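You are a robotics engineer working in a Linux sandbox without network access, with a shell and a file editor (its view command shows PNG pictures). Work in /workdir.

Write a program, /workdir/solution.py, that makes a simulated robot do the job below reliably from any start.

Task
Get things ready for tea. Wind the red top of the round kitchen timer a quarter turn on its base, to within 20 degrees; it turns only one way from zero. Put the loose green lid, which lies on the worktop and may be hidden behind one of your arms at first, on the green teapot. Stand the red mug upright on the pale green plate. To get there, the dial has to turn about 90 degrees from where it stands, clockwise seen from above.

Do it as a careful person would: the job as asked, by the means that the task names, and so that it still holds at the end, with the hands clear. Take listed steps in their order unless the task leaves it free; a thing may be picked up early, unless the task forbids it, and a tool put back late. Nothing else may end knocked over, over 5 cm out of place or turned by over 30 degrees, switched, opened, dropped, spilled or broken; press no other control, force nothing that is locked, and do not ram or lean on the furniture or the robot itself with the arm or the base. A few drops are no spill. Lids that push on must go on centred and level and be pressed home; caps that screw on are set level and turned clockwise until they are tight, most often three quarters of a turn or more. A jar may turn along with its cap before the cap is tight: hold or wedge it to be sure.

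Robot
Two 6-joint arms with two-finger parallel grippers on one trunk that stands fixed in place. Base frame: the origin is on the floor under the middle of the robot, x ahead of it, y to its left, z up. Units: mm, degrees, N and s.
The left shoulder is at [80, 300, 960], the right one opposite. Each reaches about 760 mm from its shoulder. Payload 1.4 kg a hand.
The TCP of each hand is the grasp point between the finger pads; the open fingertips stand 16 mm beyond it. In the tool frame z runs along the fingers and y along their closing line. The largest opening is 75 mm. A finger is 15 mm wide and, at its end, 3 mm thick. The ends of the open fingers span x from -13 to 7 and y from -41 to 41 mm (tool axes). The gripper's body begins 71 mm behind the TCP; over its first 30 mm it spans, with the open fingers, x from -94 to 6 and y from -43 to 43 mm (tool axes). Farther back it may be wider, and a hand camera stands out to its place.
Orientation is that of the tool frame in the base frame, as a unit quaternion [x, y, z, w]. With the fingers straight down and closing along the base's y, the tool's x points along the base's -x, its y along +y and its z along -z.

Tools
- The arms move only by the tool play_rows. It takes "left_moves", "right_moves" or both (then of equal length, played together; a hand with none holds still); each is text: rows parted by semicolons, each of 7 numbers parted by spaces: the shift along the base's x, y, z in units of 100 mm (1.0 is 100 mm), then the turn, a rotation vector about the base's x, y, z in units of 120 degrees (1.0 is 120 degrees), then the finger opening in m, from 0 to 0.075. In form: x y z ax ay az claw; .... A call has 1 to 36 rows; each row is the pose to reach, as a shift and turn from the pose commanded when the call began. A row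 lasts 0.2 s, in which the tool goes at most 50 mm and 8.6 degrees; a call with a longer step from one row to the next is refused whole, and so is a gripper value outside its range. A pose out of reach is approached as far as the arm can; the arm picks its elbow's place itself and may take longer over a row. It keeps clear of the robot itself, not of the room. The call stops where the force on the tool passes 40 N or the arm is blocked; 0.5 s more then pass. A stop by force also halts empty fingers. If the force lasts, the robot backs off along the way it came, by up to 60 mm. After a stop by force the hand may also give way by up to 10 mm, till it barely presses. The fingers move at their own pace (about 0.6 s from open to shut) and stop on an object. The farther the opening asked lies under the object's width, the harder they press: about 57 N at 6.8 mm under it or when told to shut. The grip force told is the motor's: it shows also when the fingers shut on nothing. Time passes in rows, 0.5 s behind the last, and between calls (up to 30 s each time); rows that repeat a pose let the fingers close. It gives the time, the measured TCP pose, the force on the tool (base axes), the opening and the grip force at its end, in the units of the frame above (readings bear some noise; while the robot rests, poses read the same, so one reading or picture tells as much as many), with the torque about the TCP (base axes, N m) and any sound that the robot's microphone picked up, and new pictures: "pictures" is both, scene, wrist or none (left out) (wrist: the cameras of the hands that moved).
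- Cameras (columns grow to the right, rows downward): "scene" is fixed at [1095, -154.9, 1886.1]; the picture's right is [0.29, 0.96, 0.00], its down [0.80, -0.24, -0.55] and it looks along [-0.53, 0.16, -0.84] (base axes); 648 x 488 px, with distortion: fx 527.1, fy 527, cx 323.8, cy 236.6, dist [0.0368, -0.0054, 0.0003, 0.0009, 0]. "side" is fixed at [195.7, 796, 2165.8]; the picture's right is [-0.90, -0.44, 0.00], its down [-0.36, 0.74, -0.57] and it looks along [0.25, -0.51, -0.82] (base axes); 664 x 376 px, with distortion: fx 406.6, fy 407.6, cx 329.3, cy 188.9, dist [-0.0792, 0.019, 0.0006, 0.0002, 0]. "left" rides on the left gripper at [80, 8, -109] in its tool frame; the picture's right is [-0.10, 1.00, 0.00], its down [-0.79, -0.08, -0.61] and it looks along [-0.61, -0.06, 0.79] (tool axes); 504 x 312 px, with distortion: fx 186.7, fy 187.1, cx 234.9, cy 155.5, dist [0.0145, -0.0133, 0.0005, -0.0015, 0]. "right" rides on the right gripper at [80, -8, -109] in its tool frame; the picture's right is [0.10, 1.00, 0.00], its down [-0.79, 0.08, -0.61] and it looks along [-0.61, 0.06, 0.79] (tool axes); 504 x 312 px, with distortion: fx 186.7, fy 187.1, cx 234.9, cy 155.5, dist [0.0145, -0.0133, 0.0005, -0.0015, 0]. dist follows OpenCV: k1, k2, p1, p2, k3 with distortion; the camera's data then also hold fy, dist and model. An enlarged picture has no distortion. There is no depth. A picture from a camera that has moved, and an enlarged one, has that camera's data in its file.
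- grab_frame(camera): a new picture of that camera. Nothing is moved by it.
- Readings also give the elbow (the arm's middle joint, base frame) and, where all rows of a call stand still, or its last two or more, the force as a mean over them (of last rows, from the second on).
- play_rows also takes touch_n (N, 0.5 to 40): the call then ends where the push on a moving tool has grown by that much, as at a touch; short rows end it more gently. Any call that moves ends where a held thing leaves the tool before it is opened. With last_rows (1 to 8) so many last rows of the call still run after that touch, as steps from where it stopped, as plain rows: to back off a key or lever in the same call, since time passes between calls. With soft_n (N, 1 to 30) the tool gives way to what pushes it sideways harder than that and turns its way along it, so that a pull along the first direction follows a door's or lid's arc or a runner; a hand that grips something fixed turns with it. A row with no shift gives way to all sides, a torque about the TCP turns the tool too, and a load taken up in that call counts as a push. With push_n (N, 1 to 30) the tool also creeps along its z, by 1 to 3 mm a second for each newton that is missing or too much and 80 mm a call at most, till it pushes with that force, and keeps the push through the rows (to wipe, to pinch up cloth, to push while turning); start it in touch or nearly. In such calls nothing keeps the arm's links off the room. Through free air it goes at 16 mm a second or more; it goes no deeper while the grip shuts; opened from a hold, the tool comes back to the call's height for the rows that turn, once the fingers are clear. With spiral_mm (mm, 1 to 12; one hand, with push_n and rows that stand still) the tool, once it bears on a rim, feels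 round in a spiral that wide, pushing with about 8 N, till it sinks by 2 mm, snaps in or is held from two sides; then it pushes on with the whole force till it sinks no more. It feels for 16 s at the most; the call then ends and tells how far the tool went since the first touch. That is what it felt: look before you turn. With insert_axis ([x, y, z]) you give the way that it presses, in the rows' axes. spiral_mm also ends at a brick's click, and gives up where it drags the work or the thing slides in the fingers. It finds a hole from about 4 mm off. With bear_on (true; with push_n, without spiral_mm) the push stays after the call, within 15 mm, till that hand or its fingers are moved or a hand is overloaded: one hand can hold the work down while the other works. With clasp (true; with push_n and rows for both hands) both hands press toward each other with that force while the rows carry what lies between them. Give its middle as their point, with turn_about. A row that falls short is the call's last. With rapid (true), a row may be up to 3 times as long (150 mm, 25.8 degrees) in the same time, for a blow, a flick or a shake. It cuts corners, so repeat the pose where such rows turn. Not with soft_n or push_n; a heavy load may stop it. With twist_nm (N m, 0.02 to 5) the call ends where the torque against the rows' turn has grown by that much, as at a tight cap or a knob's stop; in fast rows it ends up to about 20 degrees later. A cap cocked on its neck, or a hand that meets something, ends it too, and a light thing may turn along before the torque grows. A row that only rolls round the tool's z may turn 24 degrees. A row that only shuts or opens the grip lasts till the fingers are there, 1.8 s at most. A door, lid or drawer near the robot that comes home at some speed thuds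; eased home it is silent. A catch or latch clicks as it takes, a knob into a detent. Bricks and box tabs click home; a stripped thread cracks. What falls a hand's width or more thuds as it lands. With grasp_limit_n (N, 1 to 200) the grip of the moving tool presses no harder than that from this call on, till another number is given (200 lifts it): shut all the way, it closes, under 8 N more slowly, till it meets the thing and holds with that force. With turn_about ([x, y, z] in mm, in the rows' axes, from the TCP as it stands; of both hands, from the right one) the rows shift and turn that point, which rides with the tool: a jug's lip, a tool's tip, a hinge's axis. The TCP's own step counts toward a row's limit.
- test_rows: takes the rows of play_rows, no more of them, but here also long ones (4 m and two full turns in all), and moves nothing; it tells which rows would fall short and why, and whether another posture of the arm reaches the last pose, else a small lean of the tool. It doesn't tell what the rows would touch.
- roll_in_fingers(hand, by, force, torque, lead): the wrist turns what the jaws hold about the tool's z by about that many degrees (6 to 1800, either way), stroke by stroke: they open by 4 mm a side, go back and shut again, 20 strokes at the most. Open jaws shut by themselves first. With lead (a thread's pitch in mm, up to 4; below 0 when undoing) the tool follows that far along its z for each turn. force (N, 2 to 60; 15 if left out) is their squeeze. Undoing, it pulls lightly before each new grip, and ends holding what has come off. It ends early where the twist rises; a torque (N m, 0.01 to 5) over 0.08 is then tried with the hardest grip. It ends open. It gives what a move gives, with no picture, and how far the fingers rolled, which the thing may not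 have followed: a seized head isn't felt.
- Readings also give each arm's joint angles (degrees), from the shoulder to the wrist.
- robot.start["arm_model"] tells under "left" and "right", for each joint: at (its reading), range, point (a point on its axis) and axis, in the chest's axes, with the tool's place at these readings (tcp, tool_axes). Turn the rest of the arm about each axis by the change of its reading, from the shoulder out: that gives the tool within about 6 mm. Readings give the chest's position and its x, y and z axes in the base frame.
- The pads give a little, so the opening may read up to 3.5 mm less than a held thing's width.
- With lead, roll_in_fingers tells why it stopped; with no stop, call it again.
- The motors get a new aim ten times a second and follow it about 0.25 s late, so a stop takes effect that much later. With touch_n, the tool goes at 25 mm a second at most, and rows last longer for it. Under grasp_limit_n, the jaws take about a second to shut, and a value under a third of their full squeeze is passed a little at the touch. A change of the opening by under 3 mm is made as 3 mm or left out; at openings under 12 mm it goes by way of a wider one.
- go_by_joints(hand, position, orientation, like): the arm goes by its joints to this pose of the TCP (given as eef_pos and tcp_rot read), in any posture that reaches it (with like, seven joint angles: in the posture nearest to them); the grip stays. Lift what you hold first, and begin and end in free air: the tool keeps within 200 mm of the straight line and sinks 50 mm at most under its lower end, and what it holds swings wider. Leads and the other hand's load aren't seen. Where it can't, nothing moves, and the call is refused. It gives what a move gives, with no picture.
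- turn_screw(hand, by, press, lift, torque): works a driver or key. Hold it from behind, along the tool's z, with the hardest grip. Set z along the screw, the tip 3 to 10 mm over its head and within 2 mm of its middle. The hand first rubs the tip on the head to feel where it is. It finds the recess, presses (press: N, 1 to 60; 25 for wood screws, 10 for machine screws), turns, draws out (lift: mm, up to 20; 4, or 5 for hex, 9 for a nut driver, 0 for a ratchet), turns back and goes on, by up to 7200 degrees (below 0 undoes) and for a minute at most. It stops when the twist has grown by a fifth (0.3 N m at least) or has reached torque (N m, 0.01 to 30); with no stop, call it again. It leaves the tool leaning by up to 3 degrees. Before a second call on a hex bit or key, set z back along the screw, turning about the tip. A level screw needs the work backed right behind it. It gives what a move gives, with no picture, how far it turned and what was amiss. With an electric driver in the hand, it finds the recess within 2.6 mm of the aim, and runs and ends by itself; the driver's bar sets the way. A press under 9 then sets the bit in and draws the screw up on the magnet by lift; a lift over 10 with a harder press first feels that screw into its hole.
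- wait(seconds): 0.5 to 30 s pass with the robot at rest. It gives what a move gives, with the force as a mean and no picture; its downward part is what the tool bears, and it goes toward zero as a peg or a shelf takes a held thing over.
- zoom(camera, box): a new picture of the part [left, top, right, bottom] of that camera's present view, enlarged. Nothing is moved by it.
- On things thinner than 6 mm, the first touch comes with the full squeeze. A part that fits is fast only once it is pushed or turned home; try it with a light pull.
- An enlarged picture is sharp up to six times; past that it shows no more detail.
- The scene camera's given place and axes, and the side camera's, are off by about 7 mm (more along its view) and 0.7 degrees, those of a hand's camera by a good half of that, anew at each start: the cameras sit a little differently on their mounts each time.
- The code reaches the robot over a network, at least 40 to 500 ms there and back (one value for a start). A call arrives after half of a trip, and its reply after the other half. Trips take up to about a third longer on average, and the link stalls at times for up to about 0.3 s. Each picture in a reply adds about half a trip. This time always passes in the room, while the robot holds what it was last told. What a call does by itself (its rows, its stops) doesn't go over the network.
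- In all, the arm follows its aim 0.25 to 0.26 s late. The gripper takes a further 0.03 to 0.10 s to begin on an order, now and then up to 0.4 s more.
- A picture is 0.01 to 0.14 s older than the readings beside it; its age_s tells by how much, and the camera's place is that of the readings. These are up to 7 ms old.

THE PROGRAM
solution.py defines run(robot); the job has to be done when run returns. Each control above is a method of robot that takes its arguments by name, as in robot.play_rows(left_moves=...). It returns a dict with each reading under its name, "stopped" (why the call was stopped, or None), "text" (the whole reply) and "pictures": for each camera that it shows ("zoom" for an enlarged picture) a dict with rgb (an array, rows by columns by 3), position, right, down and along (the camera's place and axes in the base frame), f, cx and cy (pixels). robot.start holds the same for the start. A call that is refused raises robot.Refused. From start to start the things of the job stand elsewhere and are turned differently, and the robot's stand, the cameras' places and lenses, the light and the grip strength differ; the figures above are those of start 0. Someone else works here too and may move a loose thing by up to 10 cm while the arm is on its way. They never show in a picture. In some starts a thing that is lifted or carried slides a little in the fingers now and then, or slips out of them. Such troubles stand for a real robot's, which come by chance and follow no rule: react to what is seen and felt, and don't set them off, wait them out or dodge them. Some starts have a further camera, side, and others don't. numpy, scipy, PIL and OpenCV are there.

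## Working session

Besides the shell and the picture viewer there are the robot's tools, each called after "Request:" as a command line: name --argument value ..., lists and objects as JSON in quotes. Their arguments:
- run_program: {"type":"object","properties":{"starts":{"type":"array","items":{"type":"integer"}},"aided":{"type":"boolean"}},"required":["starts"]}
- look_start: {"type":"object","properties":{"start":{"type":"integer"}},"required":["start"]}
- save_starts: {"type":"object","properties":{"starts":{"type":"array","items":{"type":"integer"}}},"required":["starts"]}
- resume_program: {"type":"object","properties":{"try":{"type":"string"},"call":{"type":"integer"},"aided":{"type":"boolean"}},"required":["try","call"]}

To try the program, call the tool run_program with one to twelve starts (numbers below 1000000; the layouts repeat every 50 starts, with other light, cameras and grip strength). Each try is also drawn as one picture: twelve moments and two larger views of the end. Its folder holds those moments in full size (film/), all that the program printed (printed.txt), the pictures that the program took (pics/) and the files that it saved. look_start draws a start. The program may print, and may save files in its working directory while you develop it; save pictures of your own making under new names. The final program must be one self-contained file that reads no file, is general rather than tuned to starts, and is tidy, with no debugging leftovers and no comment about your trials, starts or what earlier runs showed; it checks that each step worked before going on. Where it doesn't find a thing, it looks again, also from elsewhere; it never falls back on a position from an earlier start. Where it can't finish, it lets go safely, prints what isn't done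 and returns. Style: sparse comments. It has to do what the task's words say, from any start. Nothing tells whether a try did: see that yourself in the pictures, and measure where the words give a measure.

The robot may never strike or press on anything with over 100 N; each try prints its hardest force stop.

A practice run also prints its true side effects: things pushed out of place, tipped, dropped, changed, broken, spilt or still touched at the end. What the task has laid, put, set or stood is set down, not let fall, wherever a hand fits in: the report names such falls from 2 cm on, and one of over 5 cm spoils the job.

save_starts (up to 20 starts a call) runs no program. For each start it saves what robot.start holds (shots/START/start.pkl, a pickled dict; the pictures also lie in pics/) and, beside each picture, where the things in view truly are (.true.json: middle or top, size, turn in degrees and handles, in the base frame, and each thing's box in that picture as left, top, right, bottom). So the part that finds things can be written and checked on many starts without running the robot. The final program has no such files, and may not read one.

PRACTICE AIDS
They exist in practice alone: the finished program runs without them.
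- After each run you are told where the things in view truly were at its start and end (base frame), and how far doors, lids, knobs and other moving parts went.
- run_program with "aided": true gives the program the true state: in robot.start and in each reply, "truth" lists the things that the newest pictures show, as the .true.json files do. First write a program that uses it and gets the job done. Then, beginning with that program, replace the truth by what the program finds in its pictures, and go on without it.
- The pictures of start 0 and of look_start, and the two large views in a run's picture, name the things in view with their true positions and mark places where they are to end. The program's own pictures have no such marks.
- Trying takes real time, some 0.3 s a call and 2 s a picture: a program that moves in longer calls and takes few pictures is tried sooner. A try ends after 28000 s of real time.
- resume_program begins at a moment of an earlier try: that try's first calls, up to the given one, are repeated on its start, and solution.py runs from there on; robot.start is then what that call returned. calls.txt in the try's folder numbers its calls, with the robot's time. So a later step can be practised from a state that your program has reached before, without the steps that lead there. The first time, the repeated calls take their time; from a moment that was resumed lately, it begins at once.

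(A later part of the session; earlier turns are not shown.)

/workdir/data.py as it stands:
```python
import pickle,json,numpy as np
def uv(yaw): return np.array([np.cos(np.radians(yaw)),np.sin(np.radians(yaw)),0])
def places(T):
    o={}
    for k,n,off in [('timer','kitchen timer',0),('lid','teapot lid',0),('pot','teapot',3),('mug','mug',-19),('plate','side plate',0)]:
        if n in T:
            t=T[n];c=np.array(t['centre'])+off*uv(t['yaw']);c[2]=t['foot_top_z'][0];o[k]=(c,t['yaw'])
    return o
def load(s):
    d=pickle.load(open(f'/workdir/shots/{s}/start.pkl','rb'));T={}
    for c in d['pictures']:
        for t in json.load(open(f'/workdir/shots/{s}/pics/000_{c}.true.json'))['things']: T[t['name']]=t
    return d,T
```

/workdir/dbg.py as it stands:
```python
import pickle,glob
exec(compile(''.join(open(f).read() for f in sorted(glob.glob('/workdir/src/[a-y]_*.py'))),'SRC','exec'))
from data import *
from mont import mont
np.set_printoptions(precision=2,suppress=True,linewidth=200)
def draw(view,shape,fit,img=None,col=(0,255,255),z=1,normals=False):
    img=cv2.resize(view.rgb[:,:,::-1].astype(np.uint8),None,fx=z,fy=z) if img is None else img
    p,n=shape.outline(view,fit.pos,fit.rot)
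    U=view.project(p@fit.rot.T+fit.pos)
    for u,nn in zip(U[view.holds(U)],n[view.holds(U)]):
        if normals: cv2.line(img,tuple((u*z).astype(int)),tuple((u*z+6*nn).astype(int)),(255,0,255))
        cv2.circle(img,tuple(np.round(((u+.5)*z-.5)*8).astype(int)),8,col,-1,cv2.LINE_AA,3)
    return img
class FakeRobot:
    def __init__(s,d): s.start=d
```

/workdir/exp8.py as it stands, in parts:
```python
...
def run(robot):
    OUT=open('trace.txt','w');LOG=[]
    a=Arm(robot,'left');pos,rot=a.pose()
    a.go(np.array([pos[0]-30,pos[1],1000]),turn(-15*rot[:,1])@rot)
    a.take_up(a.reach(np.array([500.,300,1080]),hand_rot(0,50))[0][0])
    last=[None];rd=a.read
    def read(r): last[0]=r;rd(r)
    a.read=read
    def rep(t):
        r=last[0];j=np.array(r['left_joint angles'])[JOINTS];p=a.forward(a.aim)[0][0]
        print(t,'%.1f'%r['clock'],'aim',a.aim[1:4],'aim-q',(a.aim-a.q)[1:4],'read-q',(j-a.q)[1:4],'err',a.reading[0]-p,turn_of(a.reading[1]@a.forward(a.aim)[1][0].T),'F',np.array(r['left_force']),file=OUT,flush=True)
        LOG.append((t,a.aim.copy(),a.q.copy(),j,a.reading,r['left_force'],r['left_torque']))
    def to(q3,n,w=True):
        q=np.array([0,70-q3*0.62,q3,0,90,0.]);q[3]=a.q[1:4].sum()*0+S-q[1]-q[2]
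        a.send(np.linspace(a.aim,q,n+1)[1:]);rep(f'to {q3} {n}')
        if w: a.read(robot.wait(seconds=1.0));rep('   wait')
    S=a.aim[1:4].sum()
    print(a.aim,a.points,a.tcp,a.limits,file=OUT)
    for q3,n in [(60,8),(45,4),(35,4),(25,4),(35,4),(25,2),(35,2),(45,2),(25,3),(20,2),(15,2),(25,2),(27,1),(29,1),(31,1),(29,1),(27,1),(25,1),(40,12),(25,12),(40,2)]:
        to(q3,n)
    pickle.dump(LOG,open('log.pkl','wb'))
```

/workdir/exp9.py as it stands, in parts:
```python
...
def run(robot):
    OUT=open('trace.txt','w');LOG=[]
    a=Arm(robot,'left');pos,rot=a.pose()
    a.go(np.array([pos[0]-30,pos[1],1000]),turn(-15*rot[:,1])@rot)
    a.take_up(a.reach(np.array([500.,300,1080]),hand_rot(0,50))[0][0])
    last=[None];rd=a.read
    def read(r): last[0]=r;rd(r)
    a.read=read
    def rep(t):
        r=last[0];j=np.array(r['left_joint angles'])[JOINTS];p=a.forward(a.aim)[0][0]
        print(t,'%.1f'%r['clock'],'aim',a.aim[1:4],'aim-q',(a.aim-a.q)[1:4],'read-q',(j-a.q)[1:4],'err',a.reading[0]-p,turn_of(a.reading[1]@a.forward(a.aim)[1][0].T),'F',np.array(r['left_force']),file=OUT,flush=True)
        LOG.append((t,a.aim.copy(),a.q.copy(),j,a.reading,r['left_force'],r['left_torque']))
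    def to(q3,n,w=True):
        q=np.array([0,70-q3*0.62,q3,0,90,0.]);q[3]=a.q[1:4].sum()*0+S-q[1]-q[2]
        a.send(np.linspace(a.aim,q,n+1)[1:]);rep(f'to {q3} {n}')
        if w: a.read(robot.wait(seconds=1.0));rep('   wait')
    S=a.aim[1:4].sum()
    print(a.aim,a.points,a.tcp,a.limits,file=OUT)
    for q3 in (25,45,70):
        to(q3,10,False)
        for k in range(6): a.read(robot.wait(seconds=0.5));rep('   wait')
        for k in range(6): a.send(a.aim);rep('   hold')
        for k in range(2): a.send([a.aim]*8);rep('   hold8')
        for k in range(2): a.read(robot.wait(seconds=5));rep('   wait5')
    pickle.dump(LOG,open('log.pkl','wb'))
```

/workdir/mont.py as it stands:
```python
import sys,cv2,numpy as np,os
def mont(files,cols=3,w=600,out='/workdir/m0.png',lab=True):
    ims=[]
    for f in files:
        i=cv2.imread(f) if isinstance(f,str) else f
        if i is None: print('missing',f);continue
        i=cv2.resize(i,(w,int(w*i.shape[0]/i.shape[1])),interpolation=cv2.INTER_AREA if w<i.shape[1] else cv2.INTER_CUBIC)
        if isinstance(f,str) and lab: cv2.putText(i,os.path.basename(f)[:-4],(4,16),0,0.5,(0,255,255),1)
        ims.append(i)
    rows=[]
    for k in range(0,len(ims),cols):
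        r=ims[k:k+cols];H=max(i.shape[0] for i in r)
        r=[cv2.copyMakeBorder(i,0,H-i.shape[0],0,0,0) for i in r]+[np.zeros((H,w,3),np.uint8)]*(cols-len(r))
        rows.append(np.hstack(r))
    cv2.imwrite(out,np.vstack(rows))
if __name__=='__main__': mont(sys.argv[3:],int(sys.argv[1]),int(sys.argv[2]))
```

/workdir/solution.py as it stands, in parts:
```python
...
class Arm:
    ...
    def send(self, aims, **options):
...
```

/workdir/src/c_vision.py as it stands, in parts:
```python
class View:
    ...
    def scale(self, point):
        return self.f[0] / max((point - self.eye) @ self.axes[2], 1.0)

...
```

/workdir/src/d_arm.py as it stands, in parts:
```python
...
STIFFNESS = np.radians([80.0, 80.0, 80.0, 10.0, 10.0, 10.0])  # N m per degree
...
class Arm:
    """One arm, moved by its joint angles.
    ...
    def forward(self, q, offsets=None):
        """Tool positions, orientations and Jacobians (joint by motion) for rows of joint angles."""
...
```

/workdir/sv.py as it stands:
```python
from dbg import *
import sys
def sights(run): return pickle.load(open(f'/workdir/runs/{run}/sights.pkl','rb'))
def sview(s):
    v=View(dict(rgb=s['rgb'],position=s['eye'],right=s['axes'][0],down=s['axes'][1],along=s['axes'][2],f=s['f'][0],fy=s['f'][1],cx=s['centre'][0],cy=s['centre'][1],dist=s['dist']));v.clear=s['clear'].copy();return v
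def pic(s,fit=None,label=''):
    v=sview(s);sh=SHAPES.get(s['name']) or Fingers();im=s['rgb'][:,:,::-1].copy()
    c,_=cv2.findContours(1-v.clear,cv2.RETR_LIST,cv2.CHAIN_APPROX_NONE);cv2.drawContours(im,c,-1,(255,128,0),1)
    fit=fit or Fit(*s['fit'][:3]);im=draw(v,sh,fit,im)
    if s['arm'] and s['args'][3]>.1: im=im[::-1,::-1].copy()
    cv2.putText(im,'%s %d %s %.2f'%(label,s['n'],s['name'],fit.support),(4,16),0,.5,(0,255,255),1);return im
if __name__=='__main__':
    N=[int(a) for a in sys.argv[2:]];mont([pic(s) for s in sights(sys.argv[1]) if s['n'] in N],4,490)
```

```bash
cd /workdir && cat > t18.py <<'EOF'
from dbg import *
import sys
d=pickle.load(open('shots/0/start.pkl','rb'));a=Arm(FakeRobot(d),'left')
for run in sys.argv[1:]:
  for t,aim,q,j,rd,F,T in pickle.load(open(f'runs/{run}/log.pkl','rb')):
    if 'hold' in t: continue
    J=a.forward(j)[2][0];tau=J[:,:3]@np.array(F)/1000+J[:,3:]@np.array(T)
    print('%-10s'%t,'aim-j',(aim-j),'tau',tau,'K*e',(STIFFNESS*(aim-j))[1:4],'T',T)
EOF
python t18.py 014_start0 | grep wait; python t18.py 015_start0
```

```text
   wait    aim-j [ 0.2  0.4  0.2 -1.   0.3  0.3] tau [-0.09  0.99  1.87  1.51  0.03 -0.05] K*e [ 0.56  0.28 -0.17] T [0.03, 0.05, -0.03]
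   wait    aim-j [ 0.2  0.7 -0.2 -0.1  0.3  0.3] tau [-0.26  1.18  2.13  1.92  0.06 -0.07] K*e [ 0.98 -0.28 -0.02] T [0.02, 0.0, -0.05]
   wait    aim-j [ 0.2 -0.1  1.2 -0.6  0.3  0.3] tau [-0.47 -0.3   0.09  0.32  0.16 -0.09] K*e [-0.14  1.68 -0.11] T [0.06, -0.02, -0.02]
   wait    aim-j [ 0.2  0.9  0.  -0.3  0.2  0.3] tau [-0.35 -1.17 -0.92 -0.55  0.08 -0.03] K*e [ 1.26  0.   -0.05] T [-0.01, 0.09, -0.02]
   wait    aim-j [ 0.2 -1.1 -0.4  0.5  0.2  0.3] tau [-0.42  1.76  1.32  0.64  0.12 -0.04] K*e [-1.54 -0.56  0.09] T [0.01, -0.11, -0.01]
   wait    aim-j [ 0.2  0.3  0.2 -0.7  0.2  0.3] tau [-0.05 -1.36 -1.36 -1.11  0.02 -0.01] K*e [ 0.42  0.28 -0.12] T [0.01, 0.09, 0.0]
   wait    aim-j [ 0.1 -0.2 -0.8  0.6  0.2  0.3] tau [-0.53  1.76  1.68  1.14  0.14 -0.05] K*e [-0.28 -1.12  0.1 ] T [0.0, -0.06, -0.02]
   wait    aim-j [ 0.1 -0.9 -0.5 -0.4  0.2  0.2] tau [-0.09  1.32  0.67  0.06  0.   -0.02] K*e [-1.26 -0.7  -0.07] T [-0.01, 0.02, -0.03]
   wait    aim-j [ 0.1 -1.6  0.7 -1.   0.2  0.3] tau [-0.51 -0.7  -1.6  -2.04  0.12 -0.07] K*e [-2.23  0.98 -0.17] T [0.0, 0.11, -0.04]
   wait    aim-j [ 0.1 -1.1  1.  -1.1  0.2  0.3] tau [-0.84  0.23 -0.16 -0.49  0.21 -0.08] K*e [-1.54  1.4  -0.19] T [0.0, 0.07, -0.03]
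   wait    aim-j [ 0.1  2.1 -4.1  1.3  0.2  0.3] tau [ 0.05  0.17  0.39  0.54 -0.04 -0.03] K*e [ 2.93 -5.72  0.23] T [0.0, 0.06, -0.05]
   wait    aim-j [ 0.1  0.3 -1.4  0.9  0.2  0.2] tau [-0.53  0.85  1.31  1.39  0.1  -0.03] K*e [ 0.42 -1.95  0.16] T [-0.04, -0.08, -0.03]
   wait    aim-j [ 0.1  -0.44  0.2   0.04  0.2   0.3 ] tau [-0.3   1.32  1.34  1.1   0.07 -0.02] K*e [-0.61  0.28  0.01] T [-0.01, -0.04, -0.01]
   wait    aim-j [ 0.1  -0.98  1.1  -0.32  0.2   0.2 ] tau [ 0.11  0.99  0.87  0.59 -0.07 -0.01] K*e [-1.37  1.54 -0.06] T [-0.02, -0.08, -0.05]
   wait    aim-j [ 0.1  -0.42 -1.    0.42  0.2   0.2 ] tau [ 0.26  1.89  1.88  1.38 -0.07 -0.01] K*e [-0.59 -1.4   0.07] T [0.02, -0.13, -0.02]
   wait    aim-j [ 0.1  -0.08  0.8  -0.42  0.2   0.2 ] tau [-0.16 -1.06 -1.01 -0.77  0.02 -0.01] K*e [-0.11  1.12 -0.07] T [-0.02, 0.01, -0.02]
   wait    aim-j [ 0.1   0.26  0.6  -0.56  0.2   0.2 ] tau [ 0.16 -0.41 -0.51 -0.49 -0.05 -0.03] K*e [ 0.36  0.84 -0.1 ] T [0.02, 0.04, -0.04]
   wait    aim-j [ 0.1 -0.3  1.7 -1.3  0.2  0.2] tau [ 0.27 -0.79 -0.94 -0.91 -0.09  0.02] K*e [-0.42  2.37 -0.23] T [-0.02, 0.08, -0.02]
   wait    aim-j [ 0.1 -1.3  1.2 -0.6  0.2  0.2] tau [-0.07 -0.48 -1.3  -1.41  0.   -0.05] K*e [-1.82  1.68 -0.11] T [0.01, 0.01, -0.05]
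   wait    aim-j [ 0.1  0.9 -0.3 -0.2  0.2  0.2] tau [-0.05 -1.08 -0.61 -0.13 -0.    0.  ] K*e [ 1.26 -0.42 -0.04] T [-0.02, 0.04, -0.01]
   wait    aim-j [ 0.1  0.6 -1.   0.8  0.2  0.2] tau [-0.12  1.59  2.58  2.31  0.03 -0.01] K*e [ 0.84 -1.4   0.14] T [0.0, -0.11, -0.01]
to 25 10   aim-j [ 0.3 -2.1  3.5 -2.6  0.3  0.3] tau [ 0.11 -0.59 -1.   -1.21 -0.01 -0.05] K*e [-2.93  4.89 -0.45] T [0.05, 0.14, -0.03]
   wait    aim-j [ 0.3 -2.8  3.9 -2.5  0.3  0.3] tau [-0.61 -0.16 -1.02 -1.6   0.18 -0.05] K*e [-3.91  5.45 -0.44] T [0.02, 0.15, 0.01]
   wait    aim-j [ 0.3 -2.7  3.4 -2.5  0.3  0.3] tau [-0.3  -0.48 -1.17 -1.58  0.11 -0.05] K*e [-3.77  4.75 -0.44] T [0.04, 0.12, 0.01]
   wait    aim-j [ 0.3 -2.7  3.4 -2.5  0.3  0.3] tau [-0.66  0.09 -0.79 -1.4   0.19 -0.06] K*e [-3.77  4.75 -0.44] T [0.01, 0.15, 0.0]
   wait    aim-j [ 0.3 -2.7  3.3 -2.5  0.3  0.3] tau [-0.52 -0.08 -0.91 -1.45  0.16 -0.08] K*e [-3.77  4.61 -0.44] T [0.04, 0.16, -0.02]
   wait    aim-j [ 0.3 -2.7  3.3 -2.5  0.3  0.3] tau [-0.19 -0.28 -0.95 -1.36  0.07 -0.01] K*e [-3.77  4.61 -0.44] T [0.01, 0.13, 0.02]
   wait    aim-j [ 0.3 -2.7  3.3 -2.5  0.3  0.3] tau [ 0.34 -0.31 -1.07 -1.55 -0.07 -0.01] K*e [-3.77  4.61 -0.44] T [0.03, 0.11, -0.01]
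   wait5   aim-j [ 0.2 -2.5  3.1 -2.4  0.3  0.3] tau [-0.08 -0.38 -0.99 -1.35  0.05 -0.07] K*e [-3.49  4.33 -0.42] T [0.06, 0.1, -0.03]
   wait5   aim-j [ 0.2 -2.5  3.1 -2.4  0.3  0.3] tau [ 0.31  0.52 -0.41 -1.1  -0.06  0.01] K*e [-3.49  4.33 -0.42] T [0.03, 0.1, 0.01]
to 45 10   aim-j [ 0.1 -1.1 -0.4 -0.7  0.2  0.3] tau [-0.32  1.5   1.65  1.15  0.04 -0.02] K*e [-1.54 -0.56 -0.12] T [-0.05, 0.01, -0.04]
   wait    aim-j [ 0.1 -1.  -0.3 -0.6  0.2  0.3] tau [-0.05  0.55  0.25 -0.01  0.02 -0.02] K*e [-1.4  -0.42 -0.11] T [0.01, -0.01, -0.01]
   wait    aim-j [ 0.1 -1.  -0.3 -0.6  0.2  0.3] tau [-0.4   0.64  0.17 -0.14  0.06 -0.06] K*e [-1.4  -0.42 -0.11] T [-0.03, 0.07, -0.07]
   wait    aim-j [ 0.1 -1.  -0.3 -0.6  0.2  0.3] tau [-0.15  0.64  0.13 -0.19  0.01 -0.01] K*e [-1.4  -0.42 -0.11] T [-0.03, 0.06, -0.03]
   wait    aim-j [ 0.1 -1.  -0.3 -0.6  0.2  0.3] tau [-0.43  0.8   0.51  0.18  0.1  -0.06] K*e [-1.4  -0.42 -0.11] T [0.0, 0.04, -0.04]
   wait    aim-j [ 0.1 -0.9 -0.3 -0.6  0.2  0.3] tau [-0.44  0.37  0.16 -0.    0.13 -0.08] K*e [-1.26 -0.42 -0.11] T [0.03, 0.04, -0.03]
   wait    aim-j [ 0.1 -0.9 -0.3 -0.6  0.2  0.3] tau [ 0.53  0.86  0.39 -0.01 -0.15  0.04] K*e [-1.26 -0.42 -0.11] T [0.0, 0.03, 0.0]
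   wait5   aim-j [ 0.1 -0.8 -0.1 -0.5  0.2  0.3] tau [-0.24  0.25  0.03 -0.09  0.04 -0.06] K*e [-1.12 -0.14 -0.09] T [0.0, 0.07, -0.06]
   wait5   aim-j [ 0.1 -0.8 -0.1 -0.5  0.2  0.3] tau [ 0.07  0.69  0.26 -0.05 -0.02 -0.01] K*e [-1.12 -0.14 -0.09] T [0.01, 0.08, -0.01]
to 70 10   aim-j [ 0.  -1.2  1.2 -0.8  0.2  0.2] tau [-0.04 -0.68 -1.81 -1.45 -0.   -0.01] K*e [-1.68  1.68 -0.14] T [-0.01, 0.03, -0.02]
   wait    aim-j [ 0.  -1.2  1.2 -0.8  0.2  0.2] tau [-0.1  -1.22 -2.11 -1.49  0.02 -0.01] K*e [-1.68  1.68 -0.14] T [-0.01, 0.05, -0.01]
   wait    aim-j [ 0.  -1.2  1.1 -0.8  0.2  0.2] tau [-0.45 -0.18 -1.37 -1.22  0.14 -0.02] K*e [-1.68  1.54 -0.14] T [-0.01, 0.08, 0.01]
   wait    aim-j [ 0.  -1.2  1.1 -0.8  0.2  0.2] tau [-0.26 -0.42 -1.54 -1.3   0.08 -0.05] K*e [-1.68  1.54 -0.14] T [0.02, 0.05, -0.02]
   wait    aim-j [ 0.  -1.2  1.1 -0.8  0.2  0.2] tau [-0.13 -0.52 -1.49 -1.2   0.03 -0.05] K*e [-1.68  1.54 -0.14] T [0.01, 0.05, -0.04]
   wait    aim-j [ 0.  -1.1  1.1 -0.8  0.2  0.2] tau [ 0.12 -0.82 -1.65 -1.2  -0.08 -0.03] K*e [-1.54  1.54 -0.14] T [-0.01, 0.08, -0.07]
   wait    aim-j [ 0.1 -1.   0.9 -0.8  0.2  0.2] tau [ 0.13 -0.34 -1.58 -1.35 -0.04 -0.01] K*e [-1.4   1.26 -0.14] T [0.01, 0.09, -0.02]
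   wait5   aim-j [ 0.1 -0.9  0.8 -0.7  0.2  0.2] tau [-0.19 -0.63 -1.3  -0.97  0.03  0.05] K*e [-1.26  1.12 -0.12] T [-0.06, 0.03, 0.03]
   wait5   aim-j [ 0.1 -0.9  0.7 -0.7  0.2  0.2] tau [-0.42 -0.49 -1.39 -1.11  0.14  0.  ] K*e [-1.26  0.98 -0.12] T [-0.01, 0.05, 0.04]
```

```bash
cd /workdir && python - <<'EOF'
s=open('exp8.py').read()
i=s.index("    for q3,n in");j=s.index("    pickle.dump")
s=s[:i]+'''    def Q(q3): 
        q=np.array([0,70-q3*0.62,q3,0,90,0.]);q[3]=S-q[1]-q[2];return q
    L=np.array([.2,.7,-.6,.55,.35,.35])
    for q3 in (30,70):
        to(q3,10,False)
        for k in range(4): to(q3+10,5,False);to(q3,5,False)
        for k in range(5): a.send([Q(q3)+L*m*(-1)**j for j,m in enumerate([1.8,1.55,1.3,1.05,.8,.55,0])]);rep('dither')
        for k in range(5): a.send([Q(q3)+L*[1,1,2,1,1,1]*m*(-1)**j for j,m in enumerate([3,2.6,2.2,1.9,1.6,1.3,1.05,.8,.55,0])]);rep('dither2')
        for k in range(8): a.send([Q(q3+0.01*(k+1))]);rep('tiny')
        for k in range(10): a.send([Q(q3+0.5*(k+1))]);rep('small')
'''+s[j:]
open('exp9.py','w').write(s)
EOF
cat src/[a-e]_*.py exp9.py > solution.py
cat > t18.py <<'EOF'
from dbg import *
import sys
d=pickle.load(open('shots/0/start.pkl','rb'));a=Arm(FakeRobot(d),'left')
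np.set_printoptions(precision=1,suppress=True,linewidth=200)
for run in sys.argv[1:]:
  for t,aim,q,j,rd,F,T in pickle.load(open(f'runs/{run}/log.pkl','rb')):
    print('%-9s'%t,'aim-j',(aim-j),'err',rd[0]-a.forward(aim)[0][0],'Ty',T[1])
EOF
```

```text
(no output)
```

Request:
run_program --starts '[0]'

```text
start 0: the program ran to its end; ended at 116 s after 76 calls; force stops 0; side effects: none; picture: runs/016_start0/film.png
truly, at the start (base frame, mm): dial middle [573.0, 76.0, 948.0], turned to 0.0 degrees (shut 0.0, open 355.0); teapot lid middle [663.0, -386.0, 920.0], turned -42.0 degrees; teapot middle [596.0, -163.0, 959.0], turned -17.0 degrees; mug middle [669.0, 229.0, 947.0], turned -91.0 degrees; side plate middle [624.0, 443.0, 910.0], turned -79.0 degrees; kitchen timer middle [573.0, 76.0, 917.0], turned -14.0 degrees; sponge middle [825.0, -207.0, 914.0]
truly, at the end (base frame, mm): dial middle [573.0, 76.0, 948.0], turned to 0.0 degrees (shut 0.0, open 355.0); teapot lid middle [663.0, -386.0, 920.0], turned -42.0 degrees; teapot middle [596.0, -163.0, 959.0], turned -17.0 degrees; mug middle [641.0, 278.0, 947.0], turned -92.0 degrees; side plate middle [624.0, 443.0, 910.0], turned -79.0 degrees; kitchen timer middle [573.0, 76.0, 917.0], turned -14.0 degrees; spray rocker middle [897.0, 216.0, 1151.0], turned to 0.0 degrees (shut 12.0, open 0.0); spray head middle [913.0, 204.0, 1139.0], slid to -0.0 (shut 0.0, open 150.0); coupe glass middle [884.0, 271.0, 837.0], turned -90.0 degrees; jam spoon middle [874.0, 317.0, 764.0], turned -169.0 degrees; cocktail strainer middle [876.0, 384.0, 785.0], turned -78.0 degrees; sponge middle [825.0, -207.0, 914.0]
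truly, parts that move: dial turns from 0 (shut) to 355 (open) degrees: 0 at the start, 0 to 0 on the way, 0 at the end; spray rocker turns from 12 (shut) to 0 (open) degrees: 0 at the start, 0 to 0 on the way, 0 at the end; spray head slides from 0 (shut) to 150 (open) mm: -0 at the start, -0 to -0 on the way, -0 at the end; tap spout turns from -29 (shut) to 75 (open) degrees: -29.3 at the start, -29.3 to -29.3 on the way, -29.3 at the end; strainer knob slides from 0 (shut) to 4 (open) mm: 0 at the start, 0 to 0 on the way, 0 at the end
```

```bash
cd /workdir && python t18.py 016_start0
```

```text
to 30 10  aim-j [ 0.2  0.   1.  -2.1  0.3  0.3] err [-5.1  1.4  0.3] Ty 0.13
to 40 5   aim-j [ 0.1 -1.2  0.5 -0.5  0.2  0.3] err [ 0.9  0.8 -9.9] Ty 0.02
to 30 5   aim-j [ 0.2  0.3  0.8 -0.4  0.3  0.3] err [-0.2  1.3  6.6] Ty 0.04
to 40 5   aim-j [ 0.1 -0.4 -1.2  0.3  0.2  0.3] err [ -0.7   0.9 -11.5] Ty 0.08
to 30 5   aim-j [ 0.2  0.9 -0.8  0.2  0.3  0.3] err [-1.6  1.9  3.9] Ty 0.01
to 40 5   aim-j [ 0.1 -0.4 -0.4  0.1  0.2  0.3] err [ 0.2  1.  -6.9] Ty 0.04
to 30 5   aim-j [ 0.   1.2 -1.2  0.5  0.2  0.3] err [-1.7 -0.1  5.1] Ty -0.04
to 40 5   aim-j [ 0.1 -0.7  0.   0.1  0.2  0.3] err [ 1.2  0.2 -7.9] Ty 0.03
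to 30 5   aim-j [ 0.   1.5 -2.   1.1  0.2  0.3] err [-1.7  0.   4.8] Ty 0.07
dither    aim-j [ 0.  -0.4  0.7 -0.6  0.1  0. ] err [-0.1 -0.2 -1.1] Ty 0.0
dither    aim-j [-0.1  0.4 -0.3  0.1 -0.1  0.1] err [-0.5 -0.1  2.5] Ty 0.11
dither    aim-j [ 0.   0.1 -0.5  0.1  0.  -0.1] err [-0.6  0.3 -2.2] Ty -0.05
dither    aim-j [ 0.1  0.3 -0.1 -0.2  0.1  0.1] err [-0.9  0.3  1.7] Ty -0.06
dither    aim-j [-0.1  0.2 -1.   0.6 -0.1  0.1] err [ 0.1 -0.4 -3.2] Ty 0.05
dither2   aim-j [-0.1  0.2 -0.3  0.2 -0.1  0.1] err [ 0.  -0.4  1.3] Ty -0.02
dither2   aim-j [-0.1 -0.5  1.  -0.7 -0.1  0. ] err [ 0.  -0.9 -0.3] Ty -0.02
dither2   aim-j [-0.1  0.2 -0.4  0.1  0.   0.1] err [-0.6 -0.7 -1. ] Ty -0.01
dither2   aim-j [ 0.  -0.9  1.9 -1.2 -0.1 -0.2] err [0.2 0.1 0.6] Ty 0.0
dither2   aim-j [ 0.  -0.7  1.4 -0.9  0.   0. ] err [ 0.3 -0.2 -0.2] Ty 0.01
tiny      aim-j [ 0.  -0.7  1.4 -0.9  0.   0. ] err [ 0.3 -0.2 -0.2] Ty 0.0
tiny      aim-j [ 0.  -0.7  1.4 -0.9  0.   0. ] err [ 0.4 -0.2 -0.2] Ty 0.02
tiny      aim-j [ 0.  -0.7  1.4 -0.9  0.   0. ] err [ 0.4 -0.2 -0.2] Ty 0.04
tiny      aim-j [ 0.  -0.7  1.4 -0.9  0.   0. ] err [ 0.4 -0.2 -0.2] Ty 0.0
tiny      aim-j [ 0.  -0.7  1.4 -0.9  0.   0. ] err [ 0.4 -0.2 -0.2] Ty -0.01
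tiny      aim-j [ 0.  -0.7  1.5 -0.9  0.   0. ] err [ 0.4 -0.2 -0.2] Ty 0.01
tiny      aim-j [ 0.  -0.7  1.5 -0.9  0.   0. ] err [ 0.4 -0.2 -0.2] Ty 0.06
tiny      aim-j [ 0.  -0.7  1.5 -0.9  0.   0. ] err [ 0.4 -0.2 -0.2] Ty 0.0
small     aim-j [ 0.  -0.8  1.5 -0.9  0.   0. ] err [ 0.7 -0.1 -0.5] Ty -0.01
small     aim-j [ 0.1 -0.3 -0.1  0.   0.   0. ] err [ 0.5  0.7 -4.7] Ty -0.01
small     aim-j [ 0.1 -0.6  0.4 -0.2  0.   0. ] err [ 1.2  0.7 -5. ] Ty -0.01
small     aim-j [ 0.1 -0.6  0.2 -0.1  0.   0. ] err [ 1.3  0.9 -5.4] Ty 0.0
small     aim-j [ 0.  -0.6  0.   0.1  0.   0. ] err [ 1.3  0.2 -6.6] Ty 0.0
small     aim-j [ 0.  -1.1  0.8 -0.2  0.   0. ] err [ 2.  -0.2 -6.7] Ty -0.01
small     aim-j [ 0.  -0.7  0.   0.2  0.   0. ] err [ 1.3  0.3 -7.3] Ty 0.1
small     aim-j [ 0.  -1.1  0.5 -0.1  0.   0. ] err [ 2.   0.2 -7.9] Ty 0.01
small     aim-j [ 0.  -0.9  0.1 -0.   0.   0. ] err [ 1.4  0.2 -8.1] Ty 0.02
small     aim-j [ 0.  -1.2  0.6 -0.2  0.   0. ] err [ 2.1  0.2 -8.4] Ty 0.01
to 70 10  aim-j [ 0.1 -0.7  0.5 -0.5  0.   0. ] err [ 0.8  1.  -4.8] Ty 0.13
to 80 5   aim-j [ 0.  -0.8  0.5 -0.5  0.  -0.1] err [ 0.9  0.  -5. ] Ty 0.11
to 70 5   aim-j [ 0.   0.9 -0.9  0.6  0.   0. ] err [-1.8 -0.1  2.8] Ty -0.08
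to 80 5   aim-j [ 0.  -0.9  0.6 -0.5  0.   0. ] err [ 1.4  0.4 -5.1] Ty 0.09
to 70 5   aim-j [ 0.   0.5 -0.5  0.5  0.   0. ] err [-0.1 -0.1  2.3] Ty -0.06
to 80 5   aim-j [ 0.1 -0.5  0.  -0.3  0.   0. ] err [-0.2  0.5 -5.7] Ty 0.01
to 70 5   aim-j [ 0.1  0.6 -0.3  0.3  0.   0. ] err [-0.8  0.4  3.7] Ty -0.02
to 80 5   aim-j [ 0.1 -0.9  0.7 -0.5  0.   0. ] err [ 1.6  0.5 -4.7] Ty 0.06
to 70 5   aim-j [ 0.   0.6 -0.6  0.5  0.   0. ] err [-0.6 -0.3  2.5] Ty -0.07
dither    aim-j [ 0.  -0.2 -0.6  0.6  0.   0.1] err [ 0.5  0.4 -4.4] Ty 0.0
dither    aim-j [ 0.1 -0.3  0.4 -0.3  0.3  0.1] err [ 0.5  0.3 -0.6] Ty 0.03
dither    aim-j [ 0.1 -0.3  0.1 -0.   0.2  0.1] err [ 0.6  0.6 -2. ] Ty 0.05
dither    aim-j [ 0.  -0.3 -0.4  0.2 -0.1  0. ] err [ 0.1  0.2 -4.7] Ty -0.11
dither    aim-j [ 0.  -0.2 -0.1 -0.   0.   0.1] err [ 0.2 -0.2 -2.7] Ty -0.07
dither2   aim-j [ 0.  -0.1  0.1 -0.3  0.   0.1] err [-0.4 -0.2 -0.7] Ty -0.03
dither2   aim-j [ 0.1  0.1 -0.4  0.3  0.2  0.2] err [-0.1  0.3 -1.2] Ty -0.04
dither2   aim-j [-0.1 -0.1  0.1 -0.   0.   0. ] err [ 0.1 -0.7 -0.2] Ty 0.01
dither2   aim-j [-0.1  0.  -0.1 -0.1  0.  -0.1] err [-0.5 -0.9 -1.1] Ty -0.05
dither2   aim-j [ 0.1 -0.2  0.2 -0.1  0.1  0. ] err [ 0.5  0.3 -0.9] Ty -0.01
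tiny      aim-j [ 0.1 -0.2  0.2 -0.1  0.1  0. ] err [ 0.5  0.3 -0.9] Ty -0.02
tiny      aim-j [ 0.1 -0.2  0.2 -0.1  0.1  0. ] err [ 0.7  0.3 -0.8] Ty 0.02
tiny      aim-j [ 0.1 -0.2  0.2 -0.1  0.1  0. ] err [ 0.7  0.3 -0.8] Ty -0.03
tiny      aim-j [ 0.1 -0.2  0.2 -0.1  0.1  0. ] err [ 0.7  0.3 -0.7] Ty -0.02
tiny      aim-j [ 0.1 -0.2  0.2 -0.1  0.1  0. ] err [ 0.7  0.3 -0.7] Ty -0.01
tiny      aim-j [ 0.1 -0.2  0.3 -0.1  0.1  0. ] err [ 0.8  0.3 -0.6] Ty -0.03
tiny      aim-j [ 0.1 -0.2  0.3 -0.1  0.1  0. ] err [ 0.9  0.4 -0.6] Ty -0.01
tiny      aim-j [ 0.1 -0.2  0.3 -0.1  0.1  0. ] err [ 0.9  0.4 -0.5] Ty -0.01
small     aim-j [ 0.  -0.5  0.7 -0.2  0.1  0. ] err [ 1.8  0.2 -0.3] Ty -0.02
small     aim-j [ 0.  -0.6  0.3 -0.3  0.1  0. ] err [ 0.9  0.  -4.9] Ty 0.05
small     aim-j [ 0.  -1.   0.8 -0.5  0.1  0. ] err [ 2.   0.  -4.9] Ty 0.05
small     aim-j [ 0.  -0.8  0.6 -0.5  0.1  0. ] err [ 1.  -0.1 -5.5] Ty 0.06
small     aim-j [ 0.  -0.9  0.6 -0.7  0.1  0. ] err [ 1.   0.  -5.1] Ty 0.08
small     aim-j [ 0.  -0.9  0.7 -0.7  0.1  0. ] err [ 0.6  0.1 -4.7] Ty 0.09
small     aim-j [ 0.  -0.9  0.6 -0.6  0.1 -0.1] err [ 0.6 -0.5 -5.3] Ty 0.09
small     aim-j [ 0.  -0.7  0.1 -0.3  0.1  0. ] err [ 0.1 -0.5 -6.4] Ty 0.06
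small     aim-j [ 0.  -0.8  0.3 -0.5  0.1  0. ] err [ 0.8 -0.5 -6.4] Ty 0.09
small     aim-j [ 0.  -0.9  0.6 -0.6  0.1  0. ] err [ 1.  -0.2 -5.7] Ty 0.05
```

```bash
cd /workdir && tail -c +14000 runs/013*/trace.txt | grep -v '  play' | cut -c1-170 | head -60
```

```text
 by [4.2 1.1 1.1] err [-0.6 -0.7  1.2] q [-8. 51. 50. 36. 90. -1.] F [-6.9  0.7 -2.1] 
132 156.6   see lid wrist off [-0.6  1.1  0.6] tilt [-0.   0.9] sup 0.59 score 0.82 
133 158.9   grip 0.0 -> 18.9 28.1
135 160.7   see lid wrist off [-2.3 -1.6  0.9] tilt [-0.2  0.5] sup 0.81 score 0.79 
135 160.7   hold [27.5 -0.2 29. ] tilt 1.0 to seat [  61.1 -220.7  -82.2] | true [  64.1 -223.1  -83.5] 1
135 160.7 plan_put [15.1, 0.0]
138 165.5   see pot wrist off [-4.2 -1.  -6.5] tilt [1.7 0.2] sup 0.37 score 0.61 
139 165.5   see pot wrist off [-2.4 -2.5 -6.8] tilt [0.6 0.2] sup 0.49 score 0.58 WIDE
139 165.5 RECOVER Moved the pot keeps moving
139 165.5 plan_put [15.1, 0.0]
142 168.4   see pot wrist off [ 3.7  1.5 -6.6] tilt [0.4 0.7] sup 0.24 score 0.66 
143 168.4   see pot wrist off [ 2.   0.2 -1. ] tilt [ 2.5 -2.1] sup 0.61 score 0.57 WIDE
143 168.4   look: to seat [-87.8 -20.3  55.2] | true [-83.9 -20.1  49.5] 0
144 168.4   see lid wrist off [ 1.8  1.2 -0.8] tilt [ 0.7 -0.6] sup 0.67 score 0.55 
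144 168.4   hold [26.6  0.6 31. ] tilt 0.1 to seat [-86.  -19.1  54.4] | true [-83.9 -20.1  49.5] 0
146 172.3   see lid wrist off [-0.8 -0.8 -1.5] tilt [ 1.1 -3.5] sup 0.66 score 0.63 
146 172.3   hold [28.3 -0.  31.4] tilt 4.4 to seat [-1.  -2.6 32.5] | true [ 0.1 -5.1 27.5] 0
147 172.3   see pot wrist off [-2.5  0.6  5. ] tilt [-0.9  1.3] sup 0.56 score 0.78 
147 172.3   look: to seat [-0.1 -4.4 27.6] | true [ 0.1 -5.1 25.5] 0
147 172.3 RECOVER Trouble a pose is out of reach
149 175.1 plan_put [15.1, 6.0]
152 178.1   see pot wrist off [-4.2 -0.8  3.8] tilt [ 0.6 -0.1] sup 0.33 score 0.55 
153 178.1   see pot wrist off [-4.8 -2.7  4.6] tilt [-0.7 -0. ] sup 0.31 score 0.60 WIDE
153 178.1 RECOVER Trouble the pot isn't where it was
155 178.1   see pot far off [-16.4  -4.5 -32.5] tilt [ 0. -0.] sup 0.63 score 0.85 
155 178.1 confirm scene pot [ 597.8 -150.   900. ] (array([-0.1,  9.3,  0.5]), np.float64(165.0), np.float64(0.51)) | true [ 598.9 -163.9  899.5] yaw -17.0 tilt 0
155 178.1 plan_put [15.1, 6.0]
158 181.8   see pot wrist off [ 0.4  1.7 -3.7] tilt [1.5 0.3] sup 0.31 score 0.62 
159 181.8   see pot wrist off [ 1.5  1.5 -4.8] tilt [1.4 0.3] sup 0.46 score 0.59 WIDE
159 181.8 RECOVER Moved the pot keeps moving
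159 181.8 plan_put [15.1, 6.0]
162 184.4   see pot wrist off [-1.6  0.1  1.1] tilt [0.9 0.2] sup 0.40 score 0.59 
162 184.4   look: to seat [-114.6  -30.    47.6] | true [-112.9  -30.1   46.5] 2
163 184.4   see lid wrist off [2.3 1.1 0.5] tilt [ 0.2 -0.9] sup 0.64 score 0.46 
163 184.4   hold [26.3  0.4 32.8] tilt 7.0 to seat [-112.4  -28.9   48.1] | true [-112.9  -30.1   46.5] 2
165 188.3   see lid wrist off [-1.   0.1 -0. ] tilt [-0.3  0.2] sup 0.67 score 0.61 
165 188.3   hold [26.9  0.8 32.2] tilt 6.8 to seat [-0.4 -0.1 37.2] | true [ 1.1 -5.1 34.5] 2
166 188.3   see pot wrist off [-2.2  1.4  2.5] tilt [-1.2  0.7] sup 0.56 score 0.77 
166 188.3   look: to seat [ 0.9 -3.2 34.7] | true [ 1.1 -5.1 34.5] 2
170 192.6   see lid wrist off [-0.1 -0.4  0.2] tilt [0.2 0. ] sup 0.67 score 0.69 
170 192.6   hold [26.9  0.4 31.9] tilt 6.2 to seat [ 0.7  0.1 23.5] | true [ 1.1 -1.1 22.5] 1
171 192.6   see pot wrist off [ 2.5  2.7 -2.4] tilt [0.1 1.1] sup 0.44 score 0.81 
171 192.6   look: to seat [-3.1 -2.5 25.7] | true [ 1.1 -1.1 22.5] 1
174 195.8   see lid wrist off [ 2.2  0.3 -0.1] tilt [ 0.1 -0.8] sup 0.62 score 0.70 
174 195.8   hold [25.4  0.1 33.6] tilt 6.9 to seat [ 4.   0.2 18.7] | true [ 5.1  1.9 15.5] 0
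175 195.8   see pot wrist off [-1.5 -1.6  1.3] tilt [-0.3  0.8] sup 0.43 score 0.80 
175 195.8   look: to seat [ 4.4  1.5 17.5] | true [ 5.1  1.9 15.5] 0
178 199.0   see lid wrist off [ 2.4  3.5 -2.7] tilt [1.7 1.2] sup 0.62 score 0.77 
178 199.0   hold [25.   2.9 37.8] tilt 5.7 to seat [ 2.2  4.1 16.3] | true [ 1.1  1.9 16.5] 1
179 199.0   see pot wrist off [-1.2  0.8 -1.1] tilt [-0.1  1.4] sup 0.39 score 0.75 
180 199.0   see pot wrist off [-4.9 -2.6 -0.2] tilt [-1.   2.2] sup 0.69 score 0.83 WIDE
180 199.0   look: to seat [ 4.1  5.4 16.6] | true [ 1.1  1.9 16.5] 1
186 206.7   see lid wrist off [-5.2 -3.7  3. ] tilt [-2.8  4.3] sup 0.65 score 0.41 
186 206.7   hold [27.1  0.8 31.4] tilt 2.2 to seat [-4.1 -2.7  7. ] | true [-1.9 -2.1  4.5] 2
187 206.7   see pot wrist off [ 1.8  1.9 -0. ] tilt [-0.2  0.2] sup 0.17 score 0.62 
188 206.7   see pot wrist off [ 1.9  2.8 -1.9] tilt [ 1.2 -1.3] sup 0.49 score 0.70 WIDE
188 206.7   look: to seat [-4.5 -4.   9. ] | true [-1.9 -2.1  4.5] 2
190 209.7   see lid wrist off [-3.  -1.1  0.4] tilt [-0.6 -1.6] sup 0.48 score 0.38 
190 209.7   hold [27.1  0.8 31.4] tilt 7.3 to seat [ 2.7 -1.1  5.8] | true [ 2.1 -0.1  1.5] 5
191 209.7   see pot wrist off [-0.6  1.9  1.8] tilt [1.9 0.9] sup 0.20 score 0.66 
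```

```bash
cd /workdir && python sv.py 013_start0 8 122 124 130 135 138 144 146 147 166 171 174 175 179 186 187
```

```text
(no output)
```

View /workdir/m0.png

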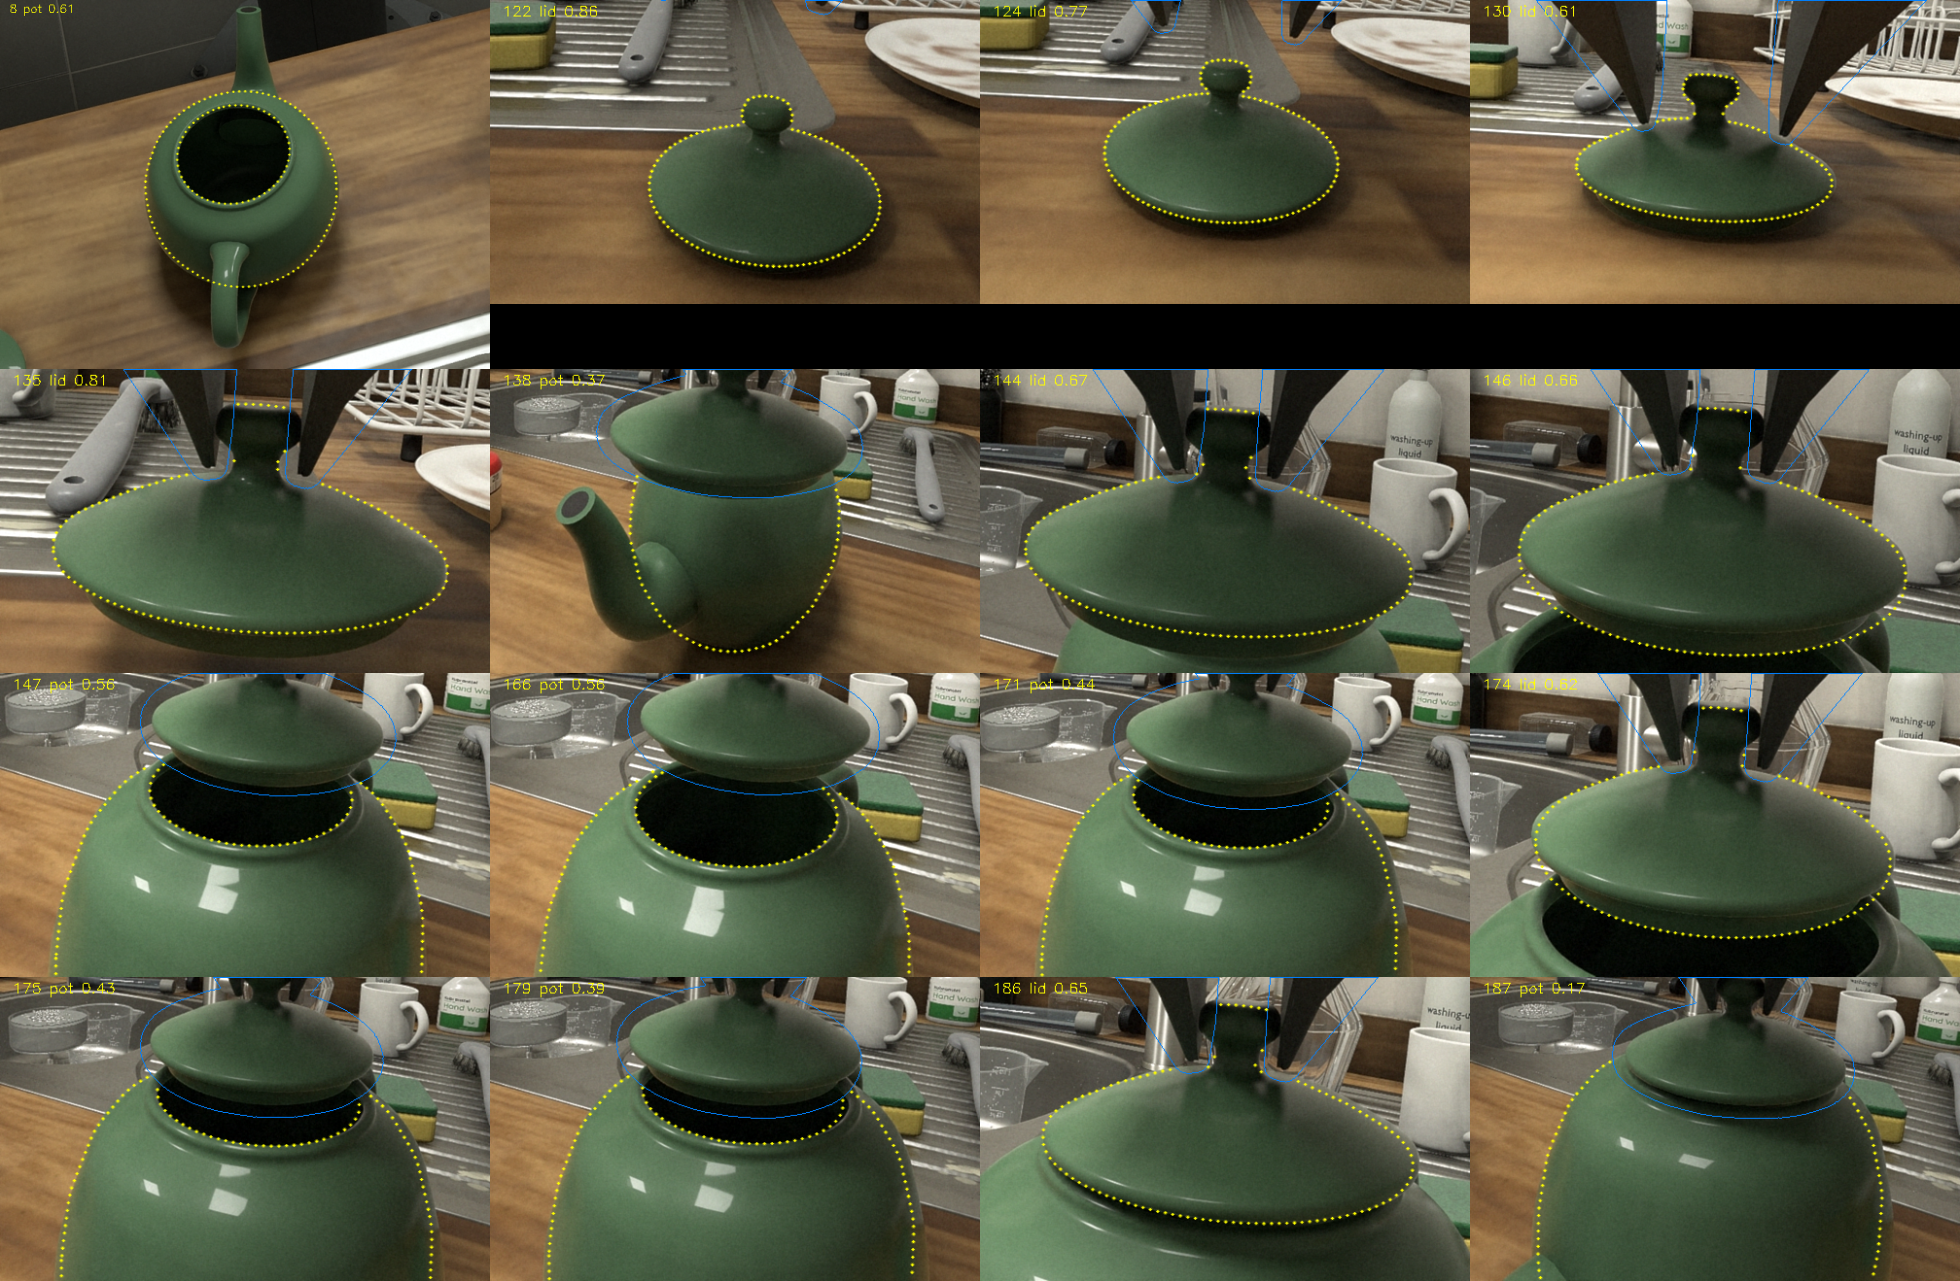

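```bash
cd /workdir && cat > t19.py <<'EOF'
from sv import *
S={(s['n']):s for s in sights('013_start0') if s['args'][2][0]<60}
print({k:(v['size'],v['centre']) for k,v in S[135]['T'].items() if 'tea' in k or 'mug' in k or 'plate' in k})
ims=[]
for n in (135,146,174,186):
    s=S[n];v=sview(s);im=np.clip((s['rgb'][:,:,::-1]/255.)**0.6*255,0,255).astype(np.uint8).copy()
    ims.append(im[::-1,::-1].copy());print(im.shape,v.scale(s['fit'][0]))
mont(ims,2,980)
EOF
python t19.py; cat mont.py
```

```text
{'teapot lid': ([86.0, 86.0, 40.0], [663.0, -387.0, 945.0]), 'teapot': ([253.0, 140.0, 119.0], [596.0, -163.0, 959.0]), 'mug': ([116.0, 78.0, 95.0], [669.0, 229.0, 947.0]), 'side plate': ([200.0, 197.0, 20.0], [624.0, 443.0, 910.0]), 'greasy plate': ([200.0, 197.0, 20.0], [795.0, -570.0, 910.0]), 'stained mug': ([116.0, 78.0, 95.0], [1025.0, -223.0, 945.0])}
(313, 504, 3) 4.48748249877415
(313, 504, 3) 4.384869346866452
(313, 504, 3) 4.0260156754015535
(313, 504, 3) 4.2223175937030275
import sys,cv2,numpy as np,os
def mont(files,cols=3,w=600,out='/workdir/m0.png',lab=True):
    ims=[]
    for f in files:
        i=cv2.imread(f) if isinstance(f,str) else f
        if i is None: print('missing',f);continue
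        i=cv2.resize(i,(w,int(w*i.shape[0]/i.shape[1])),interpolation=cv2.INTER_AREA if w<i.shape[1] else cv2.INTER_CUBIC)
        if isinstance(f,str) and lab: cv2.putText(i,os.path.basename(f)[:-4],(4,16),0,0.5,(0,255,255),1)
        ims.append(i)
    rows=[]
    for k in range(0,len(ims),cols):
        r=ims[k:k+cols];H=max(i.shape[0] for i in r)
        r=[cv2.copyMakeBorder(i,0,H-i.shape[0],0,0,0) for i in r]+[np.zeros((H,w,3),np.uint8)]*(cols-len(r))
        rows.append(np.hstack(r))
    cv2.imwrite(out,np.vstack(rows))
if __name__=='__main__': mont(sys.argv[3:],int(sys.argv[1]),int(sys.argv[2]))
```

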